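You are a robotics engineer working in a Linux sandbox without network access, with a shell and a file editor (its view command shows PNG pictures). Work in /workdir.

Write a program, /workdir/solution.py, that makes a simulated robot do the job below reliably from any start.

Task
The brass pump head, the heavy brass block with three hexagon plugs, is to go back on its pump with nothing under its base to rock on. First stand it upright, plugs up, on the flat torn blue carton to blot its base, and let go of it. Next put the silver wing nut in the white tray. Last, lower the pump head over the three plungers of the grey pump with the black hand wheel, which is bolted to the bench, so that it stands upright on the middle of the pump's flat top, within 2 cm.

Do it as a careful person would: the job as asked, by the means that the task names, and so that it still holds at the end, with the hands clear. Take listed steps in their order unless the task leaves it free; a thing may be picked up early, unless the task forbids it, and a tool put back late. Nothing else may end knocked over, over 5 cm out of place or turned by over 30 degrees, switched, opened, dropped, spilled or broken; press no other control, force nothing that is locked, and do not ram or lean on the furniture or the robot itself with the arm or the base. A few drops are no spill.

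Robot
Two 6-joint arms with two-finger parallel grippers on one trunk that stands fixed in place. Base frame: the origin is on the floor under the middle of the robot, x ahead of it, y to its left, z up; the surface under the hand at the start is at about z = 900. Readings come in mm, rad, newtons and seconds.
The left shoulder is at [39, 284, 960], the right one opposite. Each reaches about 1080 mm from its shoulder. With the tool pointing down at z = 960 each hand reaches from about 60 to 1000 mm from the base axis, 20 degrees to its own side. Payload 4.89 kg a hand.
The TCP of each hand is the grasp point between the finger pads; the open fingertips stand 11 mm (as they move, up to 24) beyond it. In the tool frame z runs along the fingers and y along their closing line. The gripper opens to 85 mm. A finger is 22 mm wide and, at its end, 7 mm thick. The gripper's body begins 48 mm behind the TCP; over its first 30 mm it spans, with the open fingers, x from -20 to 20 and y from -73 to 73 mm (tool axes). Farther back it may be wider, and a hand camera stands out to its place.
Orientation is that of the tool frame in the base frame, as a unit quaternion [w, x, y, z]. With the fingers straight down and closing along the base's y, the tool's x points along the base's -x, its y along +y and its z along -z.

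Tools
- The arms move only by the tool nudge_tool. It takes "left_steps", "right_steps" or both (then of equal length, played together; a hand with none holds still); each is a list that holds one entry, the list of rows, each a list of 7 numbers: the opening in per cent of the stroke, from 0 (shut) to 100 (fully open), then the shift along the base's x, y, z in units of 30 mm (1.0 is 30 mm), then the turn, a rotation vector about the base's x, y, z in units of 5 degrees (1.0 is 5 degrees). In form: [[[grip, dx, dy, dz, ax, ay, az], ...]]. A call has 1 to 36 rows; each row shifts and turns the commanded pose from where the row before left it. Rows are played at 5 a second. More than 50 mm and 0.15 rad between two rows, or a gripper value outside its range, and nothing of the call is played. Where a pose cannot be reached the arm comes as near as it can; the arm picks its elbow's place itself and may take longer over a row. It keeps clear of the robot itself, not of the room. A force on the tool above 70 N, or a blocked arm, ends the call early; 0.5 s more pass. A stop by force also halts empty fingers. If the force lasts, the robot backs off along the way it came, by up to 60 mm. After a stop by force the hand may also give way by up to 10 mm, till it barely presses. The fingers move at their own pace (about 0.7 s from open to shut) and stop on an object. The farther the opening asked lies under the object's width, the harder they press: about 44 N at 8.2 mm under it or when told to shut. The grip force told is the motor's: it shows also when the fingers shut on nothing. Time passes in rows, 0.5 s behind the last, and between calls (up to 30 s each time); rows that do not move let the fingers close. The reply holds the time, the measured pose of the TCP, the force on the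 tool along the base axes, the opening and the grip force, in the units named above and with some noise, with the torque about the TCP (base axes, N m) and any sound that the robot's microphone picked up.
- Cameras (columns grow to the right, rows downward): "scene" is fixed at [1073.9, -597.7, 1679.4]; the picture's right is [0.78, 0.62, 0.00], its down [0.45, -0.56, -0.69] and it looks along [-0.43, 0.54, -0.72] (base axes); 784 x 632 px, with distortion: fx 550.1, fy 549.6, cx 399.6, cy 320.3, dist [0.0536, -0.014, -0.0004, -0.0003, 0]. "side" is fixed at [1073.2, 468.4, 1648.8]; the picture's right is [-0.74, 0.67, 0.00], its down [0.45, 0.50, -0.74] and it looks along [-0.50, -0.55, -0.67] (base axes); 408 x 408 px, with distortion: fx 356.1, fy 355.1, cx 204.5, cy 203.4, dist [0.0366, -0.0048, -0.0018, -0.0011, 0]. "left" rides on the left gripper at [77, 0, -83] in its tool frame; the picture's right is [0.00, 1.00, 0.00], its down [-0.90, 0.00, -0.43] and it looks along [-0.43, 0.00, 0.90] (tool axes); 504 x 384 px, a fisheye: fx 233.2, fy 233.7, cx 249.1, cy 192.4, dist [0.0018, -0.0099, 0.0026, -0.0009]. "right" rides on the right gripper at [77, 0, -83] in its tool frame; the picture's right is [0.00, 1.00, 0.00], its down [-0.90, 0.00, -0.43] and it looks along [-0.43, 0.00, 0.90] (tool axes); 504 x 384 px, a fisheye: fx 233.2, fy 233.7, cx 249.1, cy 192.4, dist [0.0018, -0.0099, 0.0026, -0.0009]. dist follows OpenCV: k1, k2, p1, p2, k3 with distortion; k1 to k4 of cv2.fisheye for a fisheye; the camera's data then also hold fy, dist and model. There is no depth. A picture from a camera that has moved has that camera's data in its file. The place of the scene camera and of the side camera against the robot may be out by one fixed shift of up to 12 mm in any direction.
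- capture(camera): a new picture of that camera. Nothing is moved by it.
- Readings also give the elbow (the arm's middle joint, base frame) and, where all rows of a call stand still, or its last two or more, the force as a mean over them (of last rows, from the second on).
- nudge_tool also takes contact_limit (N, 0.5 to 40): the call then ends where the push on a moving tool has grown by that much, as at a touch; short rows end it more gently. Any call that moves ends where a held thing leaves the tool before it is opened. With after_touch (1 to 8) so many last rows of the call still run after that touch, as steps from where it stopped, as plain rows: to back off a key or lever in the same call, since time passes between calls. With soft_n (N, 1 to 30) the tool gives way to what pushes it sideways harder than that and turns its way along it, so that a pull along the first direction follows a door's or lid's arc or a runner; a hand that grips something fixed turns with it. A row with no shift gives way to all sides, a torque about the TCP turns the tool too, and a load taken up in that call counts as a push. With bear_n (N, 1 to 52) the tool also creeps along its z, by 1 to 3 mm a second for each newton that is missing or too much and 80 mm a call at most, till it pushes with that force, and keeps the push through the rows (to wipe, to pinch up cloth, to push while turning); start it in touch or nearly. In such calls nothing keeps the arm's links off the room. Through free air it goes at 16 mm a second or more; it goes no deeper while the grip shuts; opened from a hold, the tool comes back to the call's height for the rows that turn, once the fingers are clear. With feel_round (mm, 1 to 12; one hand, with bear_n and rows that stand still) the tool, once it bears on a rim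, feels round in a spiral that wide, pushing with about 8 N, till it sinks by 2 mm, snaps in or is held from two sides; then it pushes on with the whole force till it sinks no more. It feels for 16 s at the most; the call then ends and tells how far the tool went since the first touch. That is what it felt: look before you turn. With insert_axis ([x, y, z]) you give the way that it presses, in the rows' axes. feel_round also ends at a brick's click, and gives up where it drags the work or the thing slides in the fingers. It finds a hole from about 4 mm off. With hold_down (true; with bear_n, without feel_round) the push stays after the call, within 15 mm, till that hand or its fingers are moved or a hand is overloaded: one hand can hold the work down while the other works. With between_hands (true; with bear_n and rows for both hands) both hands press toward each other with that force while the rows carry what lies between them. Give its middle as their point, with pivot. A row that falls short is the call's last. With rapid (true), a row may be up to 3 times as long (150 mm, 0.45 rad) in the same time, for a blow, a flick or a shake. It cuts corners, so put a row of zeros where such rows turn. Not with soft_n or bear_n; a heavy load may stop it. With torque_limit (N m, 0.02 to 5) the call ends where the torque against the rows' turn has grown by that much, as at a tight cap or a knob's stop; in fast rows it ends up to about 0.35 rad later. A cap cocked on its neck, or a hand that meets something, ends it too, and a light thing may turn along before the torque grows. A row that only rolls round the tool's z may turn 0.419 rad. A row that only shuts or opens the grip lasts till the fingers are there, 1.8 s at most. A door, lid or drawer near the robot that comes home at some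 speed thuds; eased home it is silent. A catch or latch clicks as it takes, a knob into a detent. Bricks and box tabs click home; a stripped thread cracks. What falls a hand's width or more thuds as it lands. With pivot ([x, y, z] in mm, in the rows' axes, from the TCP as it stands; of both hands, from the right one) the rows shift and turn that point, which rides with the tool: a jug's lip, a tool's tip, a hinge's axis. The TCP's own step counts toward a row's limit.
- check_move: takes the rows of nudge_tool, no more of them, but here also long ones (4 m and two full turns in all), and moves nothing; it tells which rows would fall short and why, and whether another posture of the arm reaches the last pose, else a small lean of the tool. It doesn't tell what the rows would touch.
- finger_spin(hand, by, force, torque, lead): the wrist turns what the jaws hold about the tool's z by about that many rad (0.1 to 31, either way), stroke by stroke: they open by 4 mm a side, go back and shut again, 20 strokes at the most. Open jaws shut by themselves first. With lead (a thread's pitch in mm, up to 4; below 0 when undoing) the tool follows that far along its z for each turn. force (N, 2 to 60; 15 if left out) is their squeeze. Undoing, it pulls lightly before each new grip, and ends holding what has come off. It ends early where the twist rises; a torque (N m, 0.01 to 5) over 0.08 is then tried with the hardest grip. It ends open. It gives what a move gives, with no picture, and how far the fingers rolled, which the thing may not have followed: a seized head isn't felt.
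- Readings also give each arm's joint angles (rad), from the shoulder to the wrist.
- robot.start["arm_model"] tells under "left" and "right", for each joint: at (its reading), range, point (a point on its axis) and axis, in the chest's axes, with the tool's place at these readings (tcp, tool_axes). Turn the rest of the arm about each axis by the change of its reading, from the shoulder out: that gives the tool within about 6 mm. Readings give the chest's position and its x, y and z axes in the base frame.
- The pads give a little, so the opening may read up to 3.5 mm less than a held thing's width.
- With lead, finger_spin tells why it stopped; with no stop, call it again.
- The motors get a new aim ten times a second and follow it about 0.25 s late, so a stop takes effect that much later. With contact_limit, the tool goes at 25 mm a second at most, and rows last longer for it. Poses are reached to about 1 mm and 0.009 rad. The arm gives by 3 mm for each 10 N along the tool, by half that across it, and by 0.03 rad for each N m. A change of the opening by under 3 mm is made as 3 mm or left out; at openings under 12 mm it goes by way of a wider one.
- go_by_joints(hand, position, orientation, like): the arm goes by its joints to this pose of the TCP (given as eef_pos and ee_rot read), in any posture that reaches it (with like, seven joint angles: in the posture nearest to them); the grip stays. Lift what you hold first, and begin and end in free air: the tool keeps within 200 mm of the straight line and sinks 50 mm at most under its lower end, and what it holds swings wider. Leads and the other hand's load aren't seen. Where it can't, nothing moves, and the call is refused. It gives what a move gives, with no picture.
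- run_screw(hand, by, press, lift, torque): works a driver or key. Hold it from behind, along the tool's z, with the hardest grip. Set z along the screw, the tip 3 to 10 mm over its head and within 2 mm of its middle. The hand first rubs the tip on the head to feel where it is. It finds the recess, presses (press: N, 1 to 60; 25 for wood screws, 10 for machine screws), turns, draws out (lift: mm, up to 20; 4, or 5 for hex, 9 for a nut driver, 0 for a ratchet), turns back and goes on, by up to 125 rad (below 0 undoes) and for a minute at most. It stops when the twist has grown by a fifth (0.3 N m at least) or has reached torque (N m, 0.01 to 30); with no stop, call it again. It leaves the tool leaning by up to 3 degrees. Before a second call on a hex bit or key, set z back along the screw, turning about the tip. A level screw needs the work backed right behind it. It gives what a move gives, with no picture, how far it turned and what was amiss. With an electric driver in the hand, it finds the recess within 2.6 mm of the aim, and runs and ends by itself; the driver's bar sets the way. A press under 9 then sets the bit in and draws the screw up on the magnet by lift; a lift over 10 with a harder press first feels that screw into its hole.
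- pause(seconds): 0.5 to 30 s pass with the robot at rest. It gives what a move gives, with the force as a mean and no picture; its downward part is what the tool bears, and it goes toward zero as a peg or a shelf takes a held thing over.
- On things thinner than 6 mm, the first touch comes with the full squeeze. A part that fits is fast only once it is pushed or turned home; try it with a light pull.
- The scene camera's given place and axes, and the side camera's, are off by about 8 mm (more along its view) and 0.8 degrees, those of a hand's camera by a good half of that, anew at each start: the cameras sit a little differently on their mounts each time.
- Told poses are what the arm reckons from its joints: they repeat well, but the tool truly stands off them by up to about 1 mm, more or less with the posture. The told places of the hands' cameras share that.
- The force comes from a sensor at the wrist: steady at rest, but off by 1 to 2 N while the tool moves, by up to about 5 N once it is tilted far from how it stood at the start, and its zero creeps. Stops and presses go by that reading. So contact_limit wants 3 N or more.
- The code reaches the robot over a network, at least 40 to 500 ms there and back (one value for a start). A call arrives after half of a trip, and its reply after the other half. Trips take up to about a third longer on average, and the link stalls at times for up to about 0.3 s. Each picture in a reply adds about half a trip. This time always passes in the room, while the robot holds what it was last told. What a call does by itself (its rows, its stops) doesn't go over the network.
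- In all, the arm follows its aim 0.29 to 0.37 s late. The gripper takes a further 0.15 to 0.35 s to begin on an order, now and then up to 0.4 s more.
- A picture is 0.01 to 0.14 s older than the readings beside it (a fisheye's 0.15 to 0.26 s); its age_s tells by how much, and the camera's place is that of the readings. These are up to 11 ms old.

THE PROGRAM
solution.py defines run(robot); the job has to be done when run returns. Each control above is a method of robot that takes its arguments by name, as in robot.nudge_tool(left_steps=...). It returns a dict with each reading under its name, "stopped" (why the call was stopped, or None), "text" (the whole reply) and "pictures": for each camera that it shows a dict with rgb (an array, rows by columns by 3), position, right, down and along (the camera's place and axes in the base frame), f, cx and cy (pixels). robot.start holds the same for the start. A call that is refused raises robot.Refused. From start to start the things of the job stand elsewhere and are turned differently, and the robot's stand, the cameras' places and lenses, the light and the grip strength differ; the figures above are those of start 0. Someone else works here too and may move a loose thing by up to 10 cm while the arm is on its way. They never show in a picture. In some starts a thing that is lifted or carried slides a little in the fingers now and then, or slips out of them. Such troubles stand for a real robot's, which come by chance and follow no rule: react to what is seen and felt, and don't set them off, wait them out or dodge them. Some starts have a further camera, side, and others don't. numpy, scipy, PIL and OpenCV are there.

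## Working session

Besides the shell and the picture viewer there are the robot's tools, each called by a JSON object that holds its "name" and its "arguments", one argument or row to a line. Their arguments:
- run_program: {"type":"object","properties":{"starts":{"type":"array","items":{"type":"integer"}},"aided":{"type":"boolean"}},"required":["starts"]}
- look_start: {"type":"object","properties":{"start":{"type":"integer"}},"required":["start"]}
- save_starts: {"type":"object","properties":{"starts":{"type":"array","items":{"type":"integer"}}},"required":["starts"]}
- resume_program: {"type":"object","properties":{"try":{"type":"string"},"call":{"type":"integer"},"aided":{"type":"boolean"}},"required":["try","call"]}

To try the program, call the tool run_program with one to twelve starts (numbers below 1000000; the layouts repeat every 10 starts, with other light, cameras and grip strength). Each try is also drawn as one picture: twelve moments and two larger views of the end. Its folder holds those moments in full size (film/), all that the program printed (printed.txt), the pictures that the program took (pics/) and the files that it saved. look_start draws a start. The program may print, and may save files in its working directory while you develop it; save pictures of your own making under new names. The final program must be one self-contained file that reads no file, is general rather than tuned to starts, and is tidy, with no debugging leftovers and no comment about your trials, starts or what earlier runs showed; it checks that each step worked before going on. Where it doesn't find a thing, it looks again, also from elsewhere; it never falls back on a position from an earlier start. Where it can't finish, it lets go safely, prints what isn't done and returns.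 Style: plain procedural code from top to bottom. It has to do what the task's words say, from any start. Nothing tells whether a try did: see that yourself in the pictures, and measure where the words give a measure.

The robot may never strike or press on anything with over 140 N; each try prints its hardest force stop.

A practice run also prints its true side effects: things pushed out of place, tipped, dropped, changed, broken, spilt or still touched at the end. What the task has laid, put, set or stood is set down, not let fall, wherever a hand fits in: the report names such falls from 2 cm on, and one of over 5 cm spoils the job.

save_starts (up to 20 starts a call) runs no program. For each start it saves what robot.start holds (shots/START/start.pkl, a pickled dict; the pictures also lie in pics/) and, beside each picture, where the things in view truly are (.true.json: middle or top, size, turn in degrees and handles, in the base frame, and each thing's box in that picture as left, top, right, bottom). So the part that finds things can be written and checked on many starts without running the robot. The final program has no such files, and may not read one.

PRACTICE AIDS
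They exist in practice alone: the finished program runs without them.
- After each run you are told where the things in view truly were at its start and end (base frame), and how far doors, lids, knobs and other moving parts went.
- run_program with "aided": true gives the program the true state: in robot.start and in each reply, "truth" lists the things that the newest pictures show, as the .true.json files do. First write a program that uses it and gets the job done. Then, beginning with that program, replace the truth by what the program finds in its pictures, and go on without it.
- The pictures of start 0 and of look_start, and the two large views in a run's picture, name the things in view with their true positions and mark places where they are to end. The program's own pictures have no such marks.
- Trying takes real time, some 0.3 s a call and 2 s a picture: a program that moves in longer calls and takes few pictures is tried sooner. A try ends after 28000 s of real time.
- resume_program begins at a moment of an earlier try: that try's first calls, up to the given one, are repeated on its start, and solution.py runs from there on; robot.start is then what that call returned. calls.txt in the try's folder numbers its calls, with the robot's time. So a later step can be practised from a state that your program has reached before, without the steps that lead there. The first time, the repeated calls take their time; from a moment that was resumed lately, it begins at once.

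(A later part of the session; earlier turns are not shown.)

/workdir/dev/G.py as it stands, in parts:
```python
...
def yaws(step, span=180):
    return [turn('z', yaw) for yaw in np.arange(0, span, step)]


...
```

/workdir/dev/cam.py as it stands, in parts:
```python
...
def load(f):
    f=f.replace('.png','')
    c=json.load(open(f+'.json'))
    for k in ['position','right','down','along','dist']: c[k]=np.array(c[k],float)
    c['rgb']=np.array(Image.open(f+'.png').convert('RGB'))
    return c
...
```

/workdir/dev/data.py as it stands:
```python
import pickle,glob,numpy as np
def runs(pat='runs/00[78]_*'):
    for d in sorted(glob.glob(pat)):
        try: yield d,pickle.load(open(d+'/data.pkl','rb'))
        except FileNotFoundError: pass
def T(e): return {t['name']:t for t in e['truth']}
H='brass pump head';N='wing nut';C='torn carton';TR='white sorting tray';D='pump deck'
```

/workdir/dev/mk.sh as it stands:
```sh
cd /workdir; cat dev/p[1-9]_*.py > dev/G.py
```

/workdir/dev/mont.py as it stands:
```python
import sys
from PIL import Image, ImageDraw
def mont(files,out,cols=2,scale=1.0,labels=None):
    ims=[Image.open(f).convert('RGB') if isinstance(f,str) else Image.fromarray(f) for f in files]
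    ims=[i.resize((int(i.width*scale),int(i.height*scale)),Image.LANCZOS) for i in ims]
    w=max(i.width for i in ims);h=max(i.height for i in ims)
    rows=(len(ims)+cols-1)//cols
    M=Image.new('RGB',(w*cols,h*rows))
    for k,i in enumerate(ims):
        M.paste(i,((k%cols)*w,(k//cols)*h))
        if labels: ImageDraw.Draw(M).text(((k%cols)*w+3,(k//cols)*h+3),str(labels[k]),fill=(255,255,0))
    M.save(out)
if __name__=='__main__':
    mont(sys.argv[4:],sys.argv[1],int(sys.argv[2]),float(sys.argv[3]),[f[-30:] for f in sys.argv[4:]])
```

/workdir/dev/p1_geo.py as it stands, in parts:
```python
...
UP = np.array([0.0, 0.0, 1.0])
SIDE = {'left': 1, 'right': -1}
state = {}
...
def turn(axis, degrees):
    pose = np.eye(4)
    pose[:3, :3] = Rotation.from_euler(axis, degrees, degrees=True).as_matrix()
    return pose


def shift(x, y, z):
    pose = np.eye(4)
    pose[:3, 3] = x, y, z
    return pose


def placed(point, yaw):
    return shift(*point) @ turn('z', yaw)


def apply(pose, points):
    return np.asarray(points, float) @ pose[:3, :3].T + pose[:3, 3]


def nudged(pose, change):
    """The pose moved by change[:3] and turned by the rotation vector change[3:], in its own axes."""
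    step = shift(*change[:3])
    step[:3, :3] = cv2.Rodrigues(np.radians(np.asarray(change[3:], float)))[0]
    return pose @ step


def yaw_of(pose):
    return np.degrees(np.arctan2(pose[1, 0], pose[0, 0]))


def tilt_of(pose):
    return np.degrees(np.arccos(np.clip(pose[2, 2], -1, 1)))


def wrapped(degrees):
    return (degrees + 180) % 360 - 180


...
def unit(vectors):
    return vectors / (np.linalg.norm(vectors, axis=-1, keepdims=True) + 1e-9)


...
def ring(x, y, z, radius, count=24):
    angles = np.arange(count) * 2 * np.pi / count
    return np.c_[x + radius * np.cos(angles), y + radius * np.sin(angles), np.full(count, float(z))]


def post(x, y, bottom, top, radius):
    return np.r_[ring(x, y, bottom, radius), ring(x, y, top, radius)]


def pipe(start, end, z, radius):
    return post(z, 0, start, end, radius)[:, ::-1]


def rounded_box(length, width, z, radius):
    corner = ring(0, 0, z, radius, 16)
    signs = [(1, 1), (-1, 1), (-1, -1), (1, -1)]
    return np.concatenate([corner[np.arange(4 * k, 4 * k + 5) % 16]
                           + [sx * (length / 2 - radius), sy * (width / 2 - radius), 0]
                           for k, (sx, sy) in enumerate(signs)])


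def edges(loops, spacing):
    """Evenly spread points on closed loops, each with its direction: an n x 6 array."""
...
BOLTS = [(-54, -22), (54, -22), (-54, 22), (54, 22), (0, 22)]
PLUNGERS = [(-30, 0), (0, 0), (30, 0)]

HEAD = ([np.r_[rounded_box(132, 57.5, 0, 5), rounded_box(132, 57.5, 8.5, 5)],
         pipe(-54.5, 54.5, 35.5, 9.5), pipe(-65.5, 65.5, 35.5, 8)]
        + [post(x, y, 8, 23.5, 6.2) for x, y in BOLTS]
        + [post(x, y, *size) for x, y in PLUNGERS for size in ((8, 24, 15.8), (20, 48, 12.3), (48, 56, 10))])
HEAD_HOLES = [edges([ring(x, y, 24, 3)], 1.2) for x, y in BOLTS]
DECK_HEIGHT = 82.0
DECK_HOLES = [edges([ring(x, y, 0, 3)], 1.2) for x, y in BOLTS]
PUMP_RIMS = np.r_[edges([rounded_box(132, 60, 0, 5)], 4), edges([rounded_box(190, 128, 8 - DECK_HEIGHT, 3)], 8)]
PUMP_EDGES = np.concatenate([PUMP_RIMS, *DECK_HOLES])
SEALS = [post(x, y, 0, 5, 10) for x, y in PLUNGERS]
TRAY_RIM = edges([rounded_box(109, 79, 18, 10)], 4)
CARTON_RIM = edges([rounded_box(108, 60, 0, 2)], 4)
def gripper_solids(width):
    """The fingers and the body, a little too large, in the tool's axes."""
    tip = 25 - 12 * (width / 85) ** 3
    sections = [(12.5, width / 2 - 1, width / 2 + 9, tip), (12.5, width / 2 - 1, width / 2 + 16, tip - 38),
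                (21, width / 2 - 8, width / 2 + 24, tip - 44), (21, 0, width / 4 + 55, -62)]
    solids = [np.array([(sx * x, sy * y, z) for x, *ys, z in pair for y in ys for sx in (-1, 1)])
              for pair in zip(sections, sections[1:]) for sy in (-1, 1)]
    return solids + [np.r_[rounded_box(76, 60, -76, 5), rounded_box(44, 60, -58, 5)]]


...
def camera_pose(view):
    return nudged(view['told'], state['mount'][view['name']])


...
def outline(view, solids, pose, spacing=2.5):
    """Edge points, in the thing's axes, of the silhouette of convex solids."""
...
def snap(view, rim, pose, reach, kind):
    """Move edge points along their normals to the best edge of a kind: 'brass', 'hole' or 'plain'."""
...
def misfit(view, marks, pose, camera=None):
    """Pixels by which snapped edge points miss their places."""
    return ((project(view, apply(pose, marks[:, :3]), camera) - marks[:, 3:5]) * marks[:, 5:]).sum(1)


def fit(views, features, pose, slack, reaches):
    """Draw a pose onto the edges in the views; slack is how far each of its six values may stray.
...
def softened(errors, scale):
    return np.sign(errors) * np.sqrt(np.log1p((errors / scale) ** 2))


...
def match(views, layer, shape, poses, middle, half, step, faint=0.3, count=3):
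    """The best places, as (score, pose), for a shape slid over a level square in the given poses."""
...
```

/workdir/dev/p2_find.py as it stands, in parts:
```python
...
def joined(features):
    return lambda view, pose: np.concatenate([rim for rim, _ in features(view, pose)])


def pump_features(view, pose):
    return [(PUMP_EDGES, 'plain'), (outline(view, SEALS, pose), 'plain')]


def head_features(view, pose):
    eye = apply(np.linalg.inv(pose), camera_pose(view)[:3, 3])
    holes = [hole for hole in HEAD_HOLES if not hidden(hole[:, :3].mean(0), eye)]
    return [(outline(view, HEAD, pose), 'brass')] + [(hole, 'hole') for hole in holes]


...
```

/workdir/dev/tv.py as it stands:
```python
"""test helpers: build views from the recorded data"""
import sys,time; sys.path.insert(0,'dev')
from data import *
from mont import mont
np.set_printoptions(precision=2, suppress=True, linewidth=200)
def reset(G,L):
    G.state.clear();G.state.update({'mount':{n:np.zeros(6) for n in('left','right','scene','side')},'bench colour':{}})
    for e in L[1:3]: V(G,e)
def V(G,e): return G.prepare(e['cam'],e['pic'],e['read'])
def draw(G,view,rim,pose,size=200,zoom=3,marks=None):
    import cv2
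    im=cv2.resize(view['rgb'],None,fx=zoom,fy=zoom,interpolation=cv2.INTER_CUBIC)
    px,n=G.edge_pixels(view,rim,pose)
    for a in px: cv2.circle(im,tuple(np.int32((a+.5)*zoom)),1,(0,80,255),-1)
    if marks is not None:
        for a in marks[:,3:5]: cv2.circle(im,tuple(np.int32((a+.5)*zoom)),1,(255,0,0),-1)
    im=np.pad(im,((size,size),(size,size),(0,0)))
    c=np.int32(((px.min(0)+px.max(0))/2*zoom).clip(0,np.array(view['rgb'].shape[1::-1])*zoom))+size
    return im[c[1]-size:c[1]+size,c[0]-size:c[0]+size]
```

```bash
cd /workdir; python3 - <<'E'
s=open('/workdir/dev/p1_geo.py').read()
a=s.index('HEAD = (');b=s.index('DECK_HEIGHT')
s=s[:a]+'''HEAD = ([np.r_[rounded_box(131, 56.8, 0, 5), rounded_box(131, 56.8, 8.5, 5)],
         pipe(-54.3, 54.3, 36.4, 10), pipe(-65.2, 65.2, 36.4, 8.6)]
        + [post(x, y, 8, 23.8, 6.6) for x, y in BOLTS]
        + [post(x, y, *size) for x, y in PLUNGERS for size in ((8, 24, 15.8), (20, 48, 12.3), (48, 57, 10))])
HEAD_HOLES = [edges([ring(x, y, 24.5, 3.1)], 0.8) for x, y in BOLTS]
HEAD_PORTS = [edges([ring(36.4, 0, end * 65.2, 4.8)[::-end, ::-1]], 1.2) for end in (-1, 1)]
'''+s[b:]
open('/workdir/dev/p1_geo.py','w').write(s)
s=open('/workdir/dev/p2_find.py').read()
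s=s.replace("""    return [(outline(view, HEAD, pose), 'brass')] + [(hole, 'hole') for hole in holes]
""","""    ports = [port for port in HEAD_PORTS if unit(eye - port[0, :3])[0] * np.sign(port[0, 0]) > 0.25]
    return [(outline(view, HEAD, pose), 'brass')] + [(hole, 'hole') for hole in holes + ports]
""")
s+='''

def track_head(view, guess):
    """The head's pose and its support, from a guess that may be out by a slide in the fingers."""
    best = (0, guess)
    for change in HEAD_SLIDES:
        pose, score = fit([view], head_features, nudged(guess, change), [6, 4, 8, 4, 5, 5], (16, 10, 6, 4, 3, 2))
        best = max(best, (score, pose), key=lambda item: item[0])
        if score > 0.75:
            break
    return best


HEAD_SLIDES = [(x, 0, z, 0, pitch, 0) for z in (0, -12) for x, pitch in ((0, 0), (7, 0), (-7, 0), (0, 8), (0, -8))]
'''
open('/workdir/dev/p2_find.py','w').write(s)
E
sh dev/mk.sh; cat > dev/t6.py <<'E'
from tv import *
import G,pickle
from G import *
ims=[];E=[];MO=pickle.load(open('dev/rmount.pkl','rb'));np.random.seed(1)
def tp(e):
    t=T(e).get(H)
    return None if t is None else (placed(np.array(t['centre'])-[0,0,24],t['yaw']+180),t['tilt'])
for d,L in runs(sys.argv[1]):
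    if d not in MO: continue
    reset(G,L);state['mount']['right']=MO[d];e0=len(E);t0=time.time()
    for e in L[1:]:
        if e['cam']=='right' and e['tag'][2:] in('shut','lift','carry','over','down') and tp(e) and e['read']['right_width']>10:
            v=V(G,e);p0,ti=tp(e)
            s,p=track_head(v,nudged(p0,np.random.randn(6)*[4,1,6,1,2,3]))
            dd=p0[:3,:3].T@(apply(p,[0,0,24])-apply(p0,[0,0,24]));E.append([*dd,wrapped(yaw_of(p)-yaw_of(p0)),tilt_of(p)-ti,s])
            if np.abs(dd).max()>3 or s<.65 or abs(E[-1][4])>2: 
                print('   ',e['tag'],np.array(E[-1]),ti)
                ims.append(draw(G,v,np.concatenate([r for r,_ in head_features(v,p)]),p,250,1.6,np.concatenate([snap(v,r,p,2,l) for r,l in head_features(v,p)])))
    X=np.array(E[e0:]);print(d[-2:],len(X),np.median(X,0),X.std(0),round((time.time()-t0)/len(X),1))
if ims: mont(ims[:9],'view/a.png',3)
E
python3 dev/t6.py 'runs/00[78]*'
```

```text
    A_carry [0.75 0.51 2.07 0.45 2.79 0.75] 0
    A_over [ 0.76  0.5   2.72 -0.26  2.93  0.75] 0
    A_down [-0.11  0.89  3.28  0.04  2.52  0.73] 3
    B_shut [-0.03  0.76  3.11  0.31  3.47  0.74] 4
    B_lift [ 0.58  1.11  3.04 -0.11  3.14  0.76] 4
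    B_carry [0.32 0.6  3.82 0.18 3.42 0.72] 4
    B_carry [ 1.03  0.67  2.39 -0.15  2.56  0.75] 4
    B_over [ 0.84 -0.34  2.43  0.33  2.99  0.74] 4
    B_down [ 1.08  0.48  2.97 -0.22  3.13  0.72] 0
21 14 [ 0.76  0.49  2.41 -0.07  2.67  0.74] [0.35 0.4  1.41 0.32 1.54 0.02] 2.5
22 17 [ 0.72 -0.51  0.69  0.22  0.1   0.77] [0.33 0.31 0.39 0.33 0.43 0.03] 1.5
    A_lift [-0.37 -0.07  3.44  0.01  4.12  0.73] 0
    A_carry [ 1.39 -0.73  4.15  0.23  4.24  0.73] 1
    A_over [ 1.54 -0.81  3.76  0.08  4.7   0.73] 0
    A_down [1.12 0.15 4.37 0.11 3.69 0.75] 3
23 14 [-0.75 -0.48  1.51  0.19  0.33  0.78] [1.23 0.35 1.29 0.24 1.81 0.03] 1.3
24 14 [-1.81 -0.86  0.5  -0.09  0.3   0.79] [1.22 0.35 0.54 0.22 0.52 0.02] 0.7
25 14 [0.49 0.51 1.42 0.15 0.15 0.76] [1.48 0.74 0.49 0.26 0.31 0.03] 0.9
    A_shut [ 0.05 -1.12  1.55  0.48  2.91  0.75] 0
    A_lift [ 0.31 -0.99  2.09 -0.27  3.32  0.74] 0
28 15 [ 0.05 -0.99  0.59 -0.2   0.12  0.76] [0.75 1.12 0.56 0.31 1.13 0.03] 1.4
29 14 [ 0.69  0.39  0.24 -0.34  0.15  0.79] [0.35 0.42 0.28 0.23 0.26 0.03] 0.7
30 14 [ 0.19 -0.9   0.52 -0.16  0.2   0.79] [0.35 0.21 0.25 0.26 0.24 0.03] 0.4
    B_shut [ 1.58 -1.04  3.31  0.53  4.13  0.74] 4
    B_lift [ 0.75 -0.89  2.79  0.12  3.03  0.75] 4
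    B_carry [ 1.46 -0.58  4.6   0.16  4.46  0.74] 4
    B_carry [-0.38 -1.16  3.41 -0.12  3.76  0.77] 4
    B_carry [-0.19 -1.53  2.78 -0.04  2.89  0.75] 4
    B_over [-0.16 -1.28  2.61 -0.12  3.25  0.76] 4
    B_down [ 0.97 -0.64  2.52 -0.1   3.26  0.72] 0
31 14 [ 0.75 -1.17  1.79  0.03  1.84  0.76] [0.66 0.36 1.45 0.26 1.72 0.02] 1.8
    A_carry [-0.53 -2.52  4.3  -0.09  3.48  0.67] 1
    A_over [-0.59 -2.55  3.22 -0.19  3.46  0.72] 1
32 14 [-0.53 -2.15  0.9  -0.08  0.01  0.79] [0.52 0.31 1.08 0.34 1.27 0.04] 1.7
```

View /workdir/view/a.png

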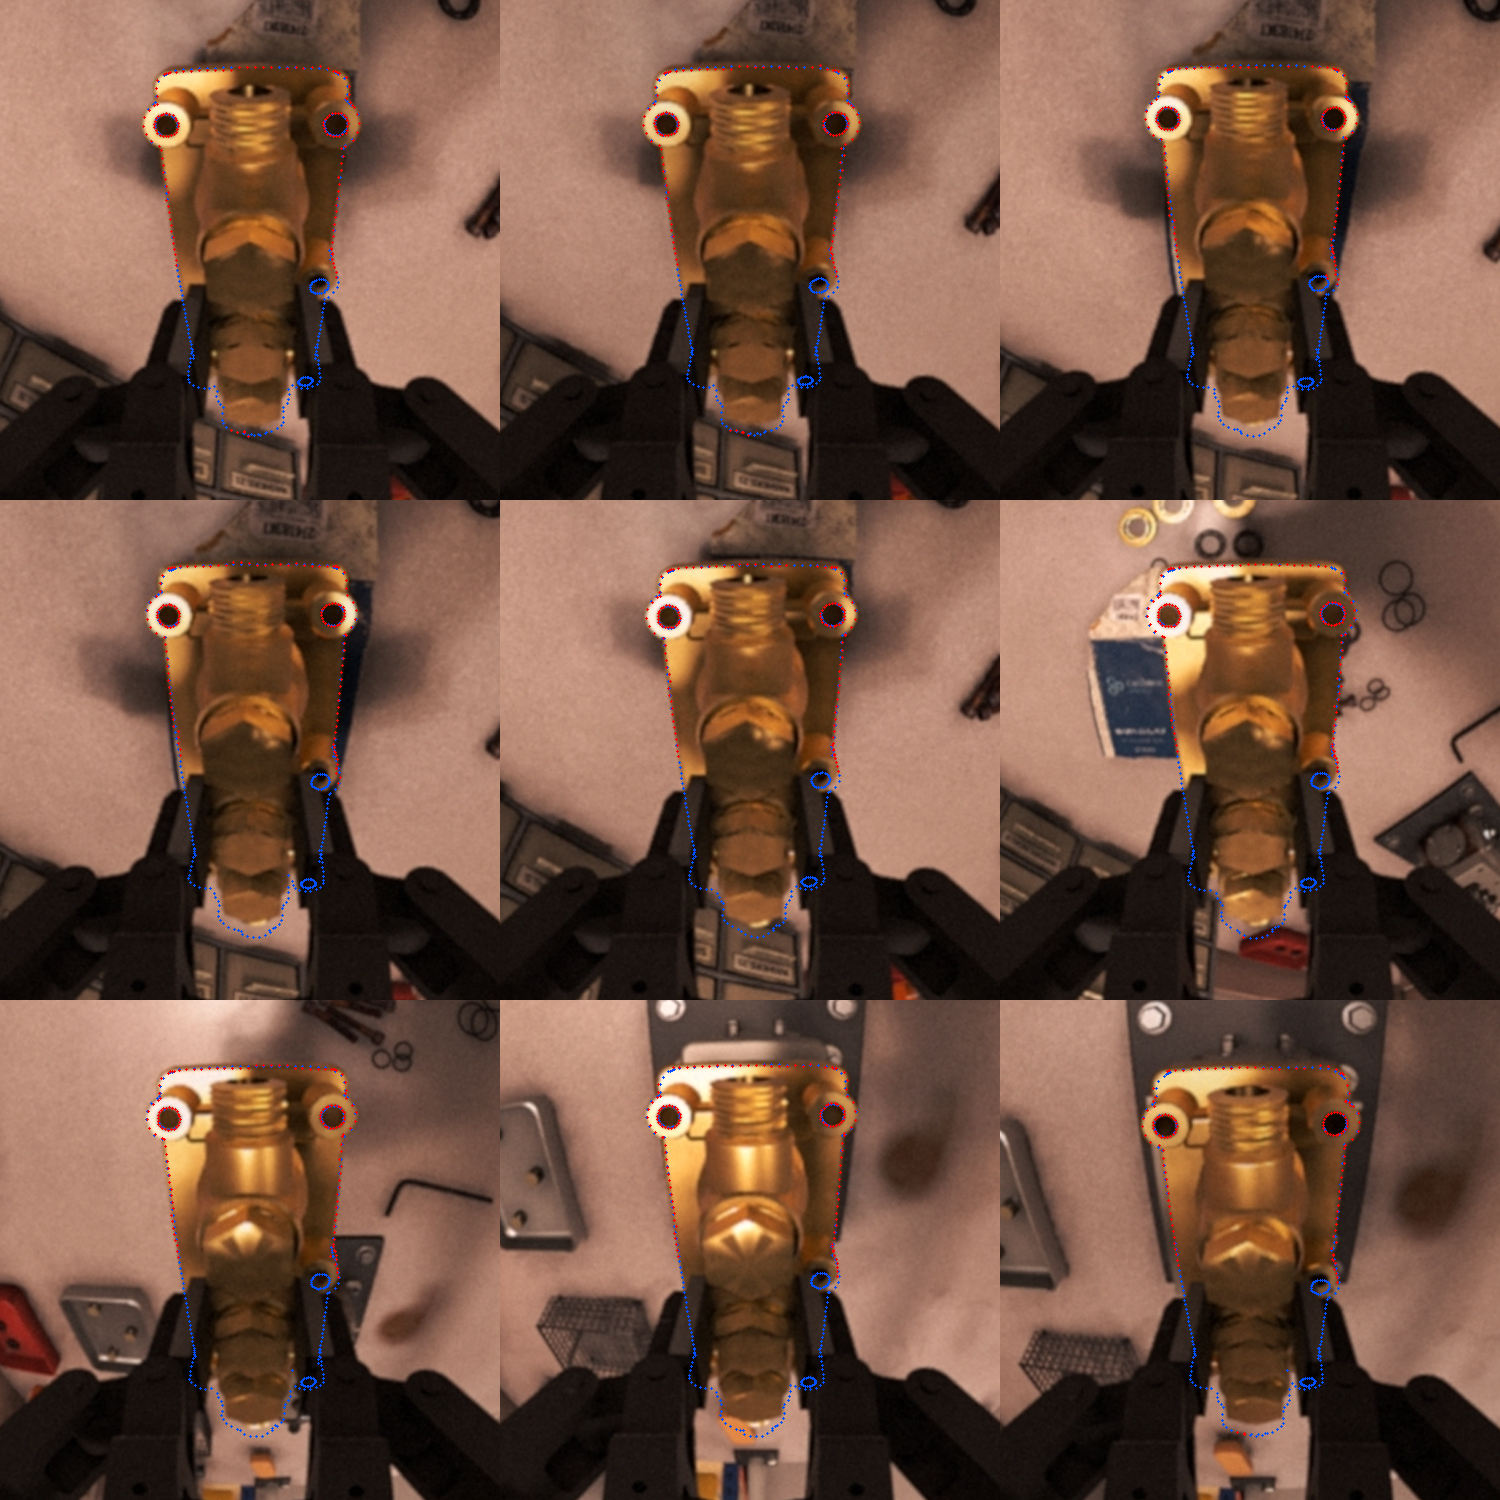

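```bash
cd /workdir; python3 - <<'E'
s=open('/workdir/dev/p1_geo.py').read()
a=s.index("    tip = 25");b=s.index("    solids = [np.array")
s=s[:a]+'''    tip, gap = 24 - 13 * (width / 85) ** 3, width / 2
    sections = [(11.5, gap, gap + 9, tip), (11.5, gap, gap + 16, tip - 38),
                (20, gap + 1, gap + 24, tip - 44), (20, 9, gap / 2 + 55, -62)]
'''+s[b:]
open('/workdir/dev/p1_geo.py','w').write(s)
E
sh dev/mk.sh;python3 dev/t6.py 'runs/00[78]*'
```

```text
21 14 [ 0.67  0.39  0.21 -0.05  0.28  0.75] [0.3  0.39 0.36 0.32 0.46 0.03] 2.2
22 17 [ 0.73 -0.54  0.58  0.11  0.09  0.77] [0.33 0.31 0.35 0.31 0.44 0.02] 1.2
23 14 [-0.72 -0.52  0.92  0.16  0.24  0.79] [1.14 0.37 0.3  0.26 0.38 0.03] 0.9
24 14 [-1.76 -0.84  0.29 -0.12  0.26  0.81] [1.23 0.35 0.38 0.21 0.48 0.02] 0.5
25 14 [0.61 0.59 0.8  0.1  0.09 0.79] [1.47 0.81 0.41 0.23 0.43 0.03] 0.6
28 15 [-0.27 -1.08  0.35 -0.3   0.1   0.78] [0.79 1.14 0.37 0.28 0.46 0.02] 1.1
29 14 [ 0.75  0.35  0.16 -0.4   0.07  0.81] [0.33 0.4  0.27 0.25 0.2  0.02] 0.4
30 14 [ 0.31 -0.85  0.27 -0.1   0.18  0.81] [0.34 0.21 0.22 0.27 0.22 0.04] 0.8
31 14 [ 0.56 -1.19  0.34  0.01  0.18  0.78] [0.64 0.37 0.3  0.31 0.29 0.02] 1.1
32 14 [-0.53 -2.07  0.64  0.07  0.03  0.81] [0.52 0.28 0.33 0.32 0.34 0.02] 0.3
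```

```bash
cd /workdir; python3 - <<'E'
s=open('/workdir/dev/p1_geo.py').read()
a=s.index("DECK_HOLES =");b=s.index("TRAY_RIM")
s=s[:a]+'''DECK_HOLES = [edges([ring(x, y, 0, 3)], 1.0) for x, y in BOLTS]
DECK_EDGES = np.concatenate([edges([rounded_box(132, 60, 0, 5)], 4), *DECK_HOLES])
PLATE = [np.r_[rounded_box(190, 128, -DECK_HEIGHT, 3), rounded_box(190, 128, 8 - DECK_HEIGHT, 3)]]
SEALS = [post(x, y, 0, 5, 10) for x, y in PLUNGERS]
NUT = [np.r_[ring(0, 0, 0, 7.3), ring(0, 0, 10, 5.7)]] + [
    np.concatenate([ring(side * x, z, y, radius)[:, [0, 2, 1]]
                    for x, z, radius in ((6, 6, 3.5), (15.3, 15.3, 3.7)) for y in (-1.5, 1.5)]) for side in (-1, 1)]
NUT_TOP = edges([ring(0, 0, 10, 3.2), ring(0, 0, 10, 5.7)], 1.5)
'''+s[b:]
open('/workdir/dev/p1_geo.py','w').write(s)
s=open('/workdir/dev/p2_find.py').read()
s=s.replace("""    return [(PUMP_EDGES, 'plain'), (outline(view, SEALS, pose), 'plain')]
""","""    return [(DECK_EDGES, 'plain'), (outline(view, SEALS, pose), 'plain'), (outline(view, PLATE, pose, 8), 'plain')]


def nut_features(view, pose):
    return [(outline(view, NUT, pose, 1.5), 'plain'), (NUT_TOP, 'plain')]
""")
s+='''

def calibrate(views, rough):
    """Fit the hand cameras' mounts and the deck's pose to close views of the pump."""
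    sightings = []
    for view in views:
        poses = [placed(height * UP, yaw_of(rough) + yaw) for height in range(-16, 17, 8) for yaw in (-4, 0, 4)]
        _, pose = match([view], 'light', joined(pump_features), poses, rough[:3, 3], 27, 1.5)[0]
        pose, score = fit([view], pump_features, pose, [5, 5, 6, 1, 1, 2], (5, 3, 2))
        if score > 0.45:
            sightings.append((view, snap(view, joined(pump_features)(view, pose), pose, 2, 'plain')))

    def errors(values):
        mounts = dict(zip(SIDE, values[:12].reshape(2, 6)))
        strays = values[16:].reshape(-1, 3)
        missed = [misfit(view, marks, nudged(rough, [*values[12:15] + stray, 0, 0, values[15]]),
                         nudged(view['told'], mounts[view['name']]))
                  for (view, marks), stray in zip(sightings, strays)]
        return np.r_[0.5 * softened(np.concatenate(missed), 0.7), values / slack]

    slack = np.r_[[3, 3, 6, 0.35, 0.35, 0.35] * 2, 20, 20, 1, 5, [0.7] * 3 * len(sightings)]
    values = least_squares(errors, 0 * slack, x_scale=slack).x
    state['mount'].update(zip(SIDE, values[:12].reshape(2, 6)))
    state['dbg']=(sightings,values)
    return nudged(rough, [*values[12:15], 0, 0, values[15]])
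'''
open('/workdir/dev/p2_find.py','w').write(s)
E
sh dev/mk.sh; cat > dev/t9.py <<'E'
from tv import *
import G,pickle
from G import *
MO={};R={k:[] for k in('deckL','deckW','plateL','plateW','seal','hole')};ims=[]
for d,L in runs():
    reset(G,L);pu=np.array(T(L[0]['start'])[D]['top'])
    vs=[V(G,e) for e in L[1:] if e['tag']=='deck']
    if not vs: continue
    t0=time.time();p=calibrate(vs,placed(pu+[6,-8,0],93));MO[d]=(state['mount']['left'],p)
    print(d[-2:],len(state['dbg'][0]),state['mount']['left'],p[:3,3]-pu,round(yaw_of(p),2),round(time.time()-t0,1))
    for (v,m),st in zip(state['dbg'][0],state['dbg'][1][16:].reshape(-1,3)):
        q=nudged(p,[*st,0,0,0]);e=misfit(v,m,q);P=m[:,:3]
        mm=np.linalg.norm(apply(q,P)-camera_pose(v)[:3,3],axis=1)/v['f']*e
        pl=P[:,2]<-50;dk=(P[:,2]==0)&((np.abs(P[:,0])>65)|(np.abs(P[:,1])>29))
        R['plateL']+=list(mm[pl&(np.abs(P[:,0])>94)]);R['plateW']+=list(mm[pl&(np.abs(P[:,1])>63)]);R['deckL']+=list(mm[dk&(np.abs(P[:,0])>65)]);R['deckW']+=list(mm[dk&(np.abs(P[:,1])>29)])
        R['seal']+=list(mm[~pl&(np.abs(P[:,1])<11)&(np.abs(P[:,0])<41)]);R['hole']+=list(mm[~pl&~dk&(np.abs(P[:,1])>18)])
    n=T(L[0]['start']).get(N)
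    if n and len(ims)<16:
        pn=placed(np.array(n['centre'])-[0,0,10],n['yaw'])
        pn,s=fit(vs,nut_features,pn,[2,2,.1,.1,.1,3],(3,2))
        for v in vs+[V(G,e) for e in L[1:] if e['tag']=='nut_hover'][:1]: ims.append(draw(G,v,joined(nut_features)(v,pn),pn,170,5))
print({k:(len(x),np.percentile(x,[25,50,75]).round(2)) for k,x in R.items()})
pickle.dump(MO,open('dev/lmount.pkl','wb'));mont(ims,'view/a.png',4)
E
python3 dev/t9.py
```

```text
21 3 [ 0.55 -1.31 -0.55 -0.09 -0.22 -0.08] [ 0.05 -0.25  0.02] 90.02 1.8
26 3 [-4.19 -0.97 -2.84 -0.18 -0.01  0.01] [ 0.37  0.57 -0.05] 89.92 1.8
22 3 [-0.11  0.39  1.32 -0.45 -0.11 -0.05] [-0.39 -0.57  0.03] 90.19 1.8
23 3 [ -1.13   0.03 -12.36  -0.32   0.39   0.1 ] [-0.42  0.32 -0.33] 89.83 1.8
24 3 [ 0.77 -1.   -4.21  0.17 -0.04 -0.03] [-0.6  -0.58 -0.08] 89.91 1.9
25 3 [ 5.19  1.37 -1.75 -0.36  0.23  0.01] [ 0.39  0.14 -0.09] 89.69 1.9
27 3 [ 1.65 -3.02 -1.94 -0.36  0.19  0.02] [-0.66 -0.7   0.04] 90.0 1.9
28 3 [-0.92  1.61  1.83 -0.03 -0.32 -0.1 ] [-0.08 -1.01  0.  ] 89.66 1.7
29 3 [ 2.93 -1.62 -1.3  -0.41  0.2   0.02] [ 0.17 -0.11  0.02] 89.81 1.6
30 3 [ 1.1  -0.1  -3.57 -0.08 -0.2  -0.13] [ 0.34  0.91 -0.08] 90.05 2.2
31 3 [ 1.39 -0.3  -1.63 -0.15 -0.11 -0.06] [-0.84 -0.72 -0.04] 90.09 2.2
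32 3 [-1.32  1.48  1.03  0.47 -0.08 -0.03] [-0.31 -0.78 -0.02] 89.97 2.2
{'deckL': (967, array([-0.41, -0.18,  0.02])), 'deckW': (2223, array([-0.62, -0.45, -0.27])), 'plateL': (917, array([-0.03,  0.26,  0.62])), 'plateW': (1671, array([-0.93, -0.71, -0.49])), 'seal': (2993, array([0.  , 0.13, 0.27])), 'hole': (3487, array([-0.32, -0.11,  0.07]))}
```

View /workdir/view/a.png

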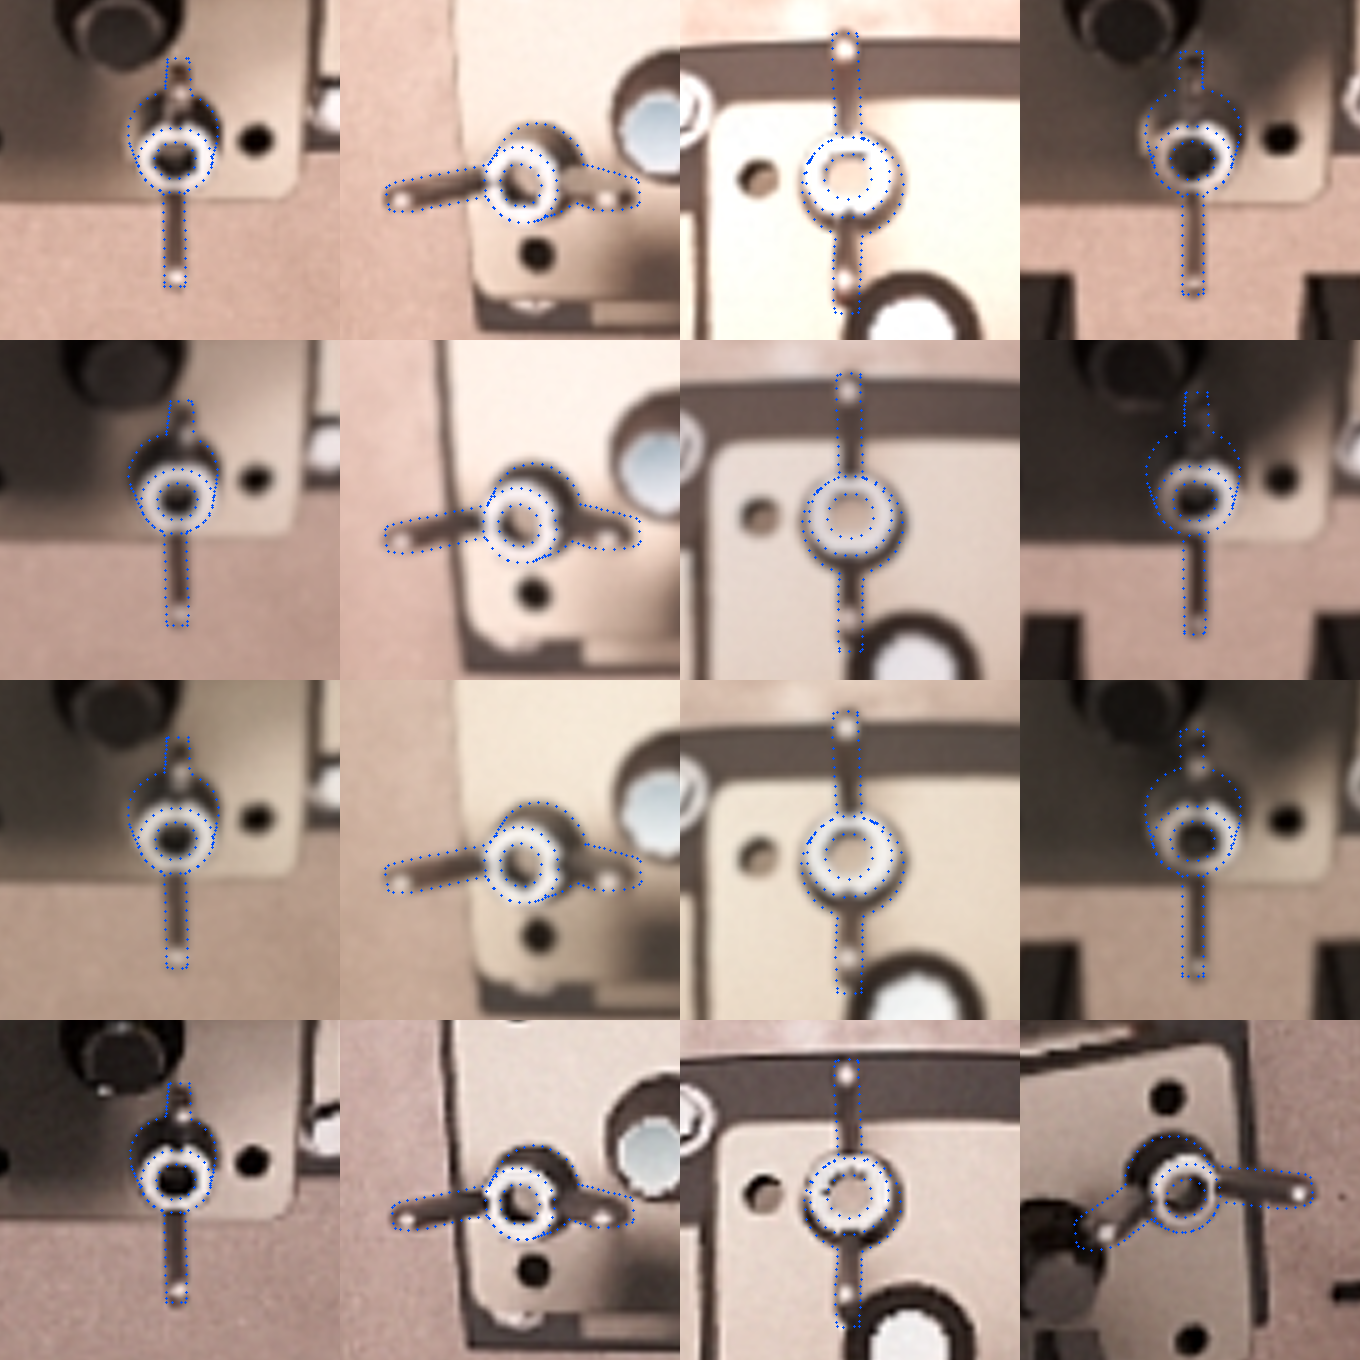

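```bash
cd /workdir; sed -i 's/rounded_box(132, 60, 0, 5)\], 4)/rounded_box(131.6, 59.2, 0, 5)], 4)/; s/rounded_box(190, 128,/rounded_box(190, 129.5,/g' dev/p1_geo.py; sh dev/mk.sh; cat > dev/t10.py <<'E'
from tv import *
import G,pickle
from G import *
MO=pickle.load(open('dev/lmount.pkl','rb'));ims=[]
ly=turn('x',114);ly=shift(0,0,-apply(ly,np.concatenate(NUT))[:,2].min())@shift(0,8,0)@ly
POS=yaws(12)+[y@ly for y in yaws(15,360)]
def show(tag,vs,mid,half,n):
    t0=time.time();c=np.array(n['centre'])
    r=match(vs,'light',joined(nut_features),POS,mid,half,1.0,faint=.25,count=4);o=''
    for k,(s,p) in enumerate(r):
        p2,sup=fit(vs,nut_features,p,[2,2,.5,2,2,4],(3,2))
        o+=f"| {s:.2f} {sup:.2f}{'*' if np.linalg.norm(apply(p2,[0,0,10])-c)<4 else ' '} t{tilt_of(p):.0f} "
        if k==0 and tag!='deck': ims.append(draw(G,vs[0],joined(nut_features)(vs[0],p2),p2,170,3))
    print(d[-2:],tag,n['centre'],n['tilt'],o,round(time.time()-t0,1))
for d,L in runs():
    if d not in MO: continue
    reset(G,L);state['mount']['left'],deck=MO[d]
    es=[e for e in L[1:] if e['tag']=='deck']
    show('deck',[V(G,e) for e in es],deck[:3,3],66,T(es[0])[N])
    for e in L[1:]:
        if e['tag'] in('nutlost','nut_after','nut_hover') and e['cam']=='left' and N in T(e) and T(e)[N]['centre'][2]<950:
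            n=T(e)[N];show(e['tag'],[V(G,e)],np.r_[n['centre'][:2],n['foot_top_z'][0]]+[15,-10,0],90 if e['tag']=='nutlost' else 50,n)
mont(ims[:16],'view/a.png',4)
E
python3 dev/t10.py
```

```text
21 deck [699.0, 107.0, 992.0] 0 | 0.32 0.78* t0 | 0.31 0.42  t0 | 0.27 0.37  t0 | 0.25 0.49  t114  15.7
21 nut_after [469.0, -294.0, 914.0] 0 | 0.48 0.57  t114 | 0.44 0.47  t114 | 0.44 0.61  t114 | 0.38 0.53  t114  5.0
26 deck [749.0, 157.0, 992.0] 0 | 0.36 0.79* t0 | 0.36 0.40  t0 | 0.29 0.40  t0 | 0.27 0.47  t114  16.0
26 nut_after [541.0, -285.0, 914.0] 0 | 0.55 0.62  t114 | 0.44 0.54  t114 | 0.42 0.53  t114 | 0.39 0.52  t114  5.0
22 deck [749.0, 157.0, 992.0] 0 | 0.35 0.81* t0 | 0.32 0.44  t0 | 0.31 0.36  t0 | 0.27 0.36  t114  15.6
22 nutlost [538.0, 44.0, 910.0] 0 | 0.41 0.73* t0 | 0.30 0.42  t0 | 0.30 0.49  t0 | 0.30 0.40  t0  5.7
22 nut_hover [485.0, 92.0, 910.0] 0 | 0.34 0.41  t114 | 0.33 0.41  t114 | 0.33 0.35  t114 | 0.29 0.40  t0  4.4
22 nutlost [502.0, -3.0, 905.0] 114 | 0.48 0.60  t114 | 0.37 0.51  t114 | 0.36 0.49  t114 | 0.34 0.42  t114  5.6
22 nut_hover [502.0, -3.0, 905.0] 114 | 0.39 0.43  t114 | 0.36 0.40  t114 | 0.34 0.47  t114 | 0.31 0.41  t114  5.0
22 nut_after [420.0, -17.0, 909.0] 114 | 0.59 0.52  t114 | 0.48 0.60  t114 | 0.46 0.48  t114 | 0.45 0.53  t114  5.0
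23 deck [749.0, 157.0, 992.0] 0 | 0.37 0.83* t0 | 0.30 0.45  t0 | 0.28 0.48  t0 | 0.25 0.57  t114  15.2
23 nut_after [542.0, -224.0, 914.0] 0 | 0.49 0.57  t114 | 0.45 0.46  t114 | 0.45 0.62  t114 | 0.42 0.58  t114  5.1
24 deck [749.0, 57.0, 992.0] 0 | 0.34 0.83* t0 | 0.31 0.40  t0 | 0.27 0.38  t0 | 0.25 0.33  t0  15.8
24 nut_after [518.0, -272.0, 914.0] 0 | 0.58 0.64  t114 | 0.48 0.59  t114 | 0.43 0.50  t114 | 0.42 0.78* t0  4.7
25 deck [699.0, 57.0, 992.0] 0 | 0.35 0.80* t0 | 0.29 0.34  t0 | 0.28 0.45  t0 | 0.26 0.34  t0  13.1
25 nut_after [424.0, -339.0, 914.0] 0 | 0.58 0.68  t114 | 0.51 0.66  t114 | 0.40 0.49  t0 | 0.38 0.53  t0  4.7
27 deck [686.0, 163.0, 992.0] 0 | 0.32 0.63* t0 | 0.27 0.53  t114 | 0.25 0.38  t114 | 0.24 0.40  t0  14.0
27 nutlost [375.0, -88.0, 909.0] 114 | 0.51 0.65  t114 | 0.45 0.59  t114 | 0.40 0.46  t0 | 0.37 0.52  t114  3.6
27 nut_hover [375.0, -88.0, 909.0] 114 | 0.51 0.60  t114 | 0.40 0.42  t114 | 0.39 0.44  t114 | 0.36 0.45  t114  3.1
27 nutlost [375.0, -96.0, 909.0] 114 | 0.51 0.70  t114 | 0.45 0.59  t114 | 0.39 0.38  t0 | 0.33 0.55  t0  3.3
28 deck [749.0, 107.0, 992.0] 0 | 0.32 0.72* t0 | 0.28 0.41  t0 | 0.26 0.38  t0 | 0.26 0.37  t0  13.5
28 nut_after [516.0, -187.0, 914.0] 0 | 0.56 0.59  t114 | 0.44 0.64  t114 | 0.42 0.56  t114 | 0.39 0.68  t114  4.9
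29 deck [799.0, 57.0, 992.0] 0 | 0.34 0.70* t0 | 0.30 0.38  t0 | 0.27 0.39  t114 | 0.27 0.46  t0  15.3
29 nutlost [749.0, -50.0, 910.0] 0 | 0.54 0.43  t114 | 0.52 0.80* t0 | 0.44 0.61  t114 | 0.41 0.58  t0  5.8
29 nut_hover [749.0, -50.0, 910.0] 0 | 0.43 0.54  t114 | 0.42 0.65* t0 | 0.38 0.55  t114 | 0.35 0.41  t114  4.6
29 nut_after [593.0, -365.0, 914.0] 0 | 0.54 0.66* t0 | 0.42 0.57  t114 | 0.42 0.55  t114 | 0.41 0.44  t114  5.1
30 deck [799.0, 107.0, 992.0] 0 | 0.33 0.74* t0 | 0.31 0.45  t0 | 0.26 0.46  t114 | 0.26 0.49  t114  15.5
30 nut_after [423.0, -48.0, 914.0] 0 | 0.62 0.64  t114 | 0.49 0.53  t114 | 0.44 0.42  t114 | 0.41 0.47  t114  4.9
31 deck [699.0, 107.0, 992.0] 0 | 0.37 0.85* t0 | 0.31 0.41  t0 | 0.29 0.41  t0 | 0.26 0.51  t114  16.2
31 nut_after [470.0, -295.0, 914.0] 0 | 0.47 0.54  t114 | 0.46 0.65  t114 | 0.39 0.73* t0 | 0.38 0.44  t114  5.2
32 deck [749.0, 157.0, 992.0] 0 | 0.37 0.84* t0 | 0.30 0.40  t0 | 0.29 0.37  t0 | 0.25 0.40  t0  16.4
32 nut_after [419.0, -20.0, 914.0] 0 | 0.56 0.70  t114 | 0.46 0.60  t114 | 0.46 0.82* t0 | 0.46 0.67  t114  5.5
```

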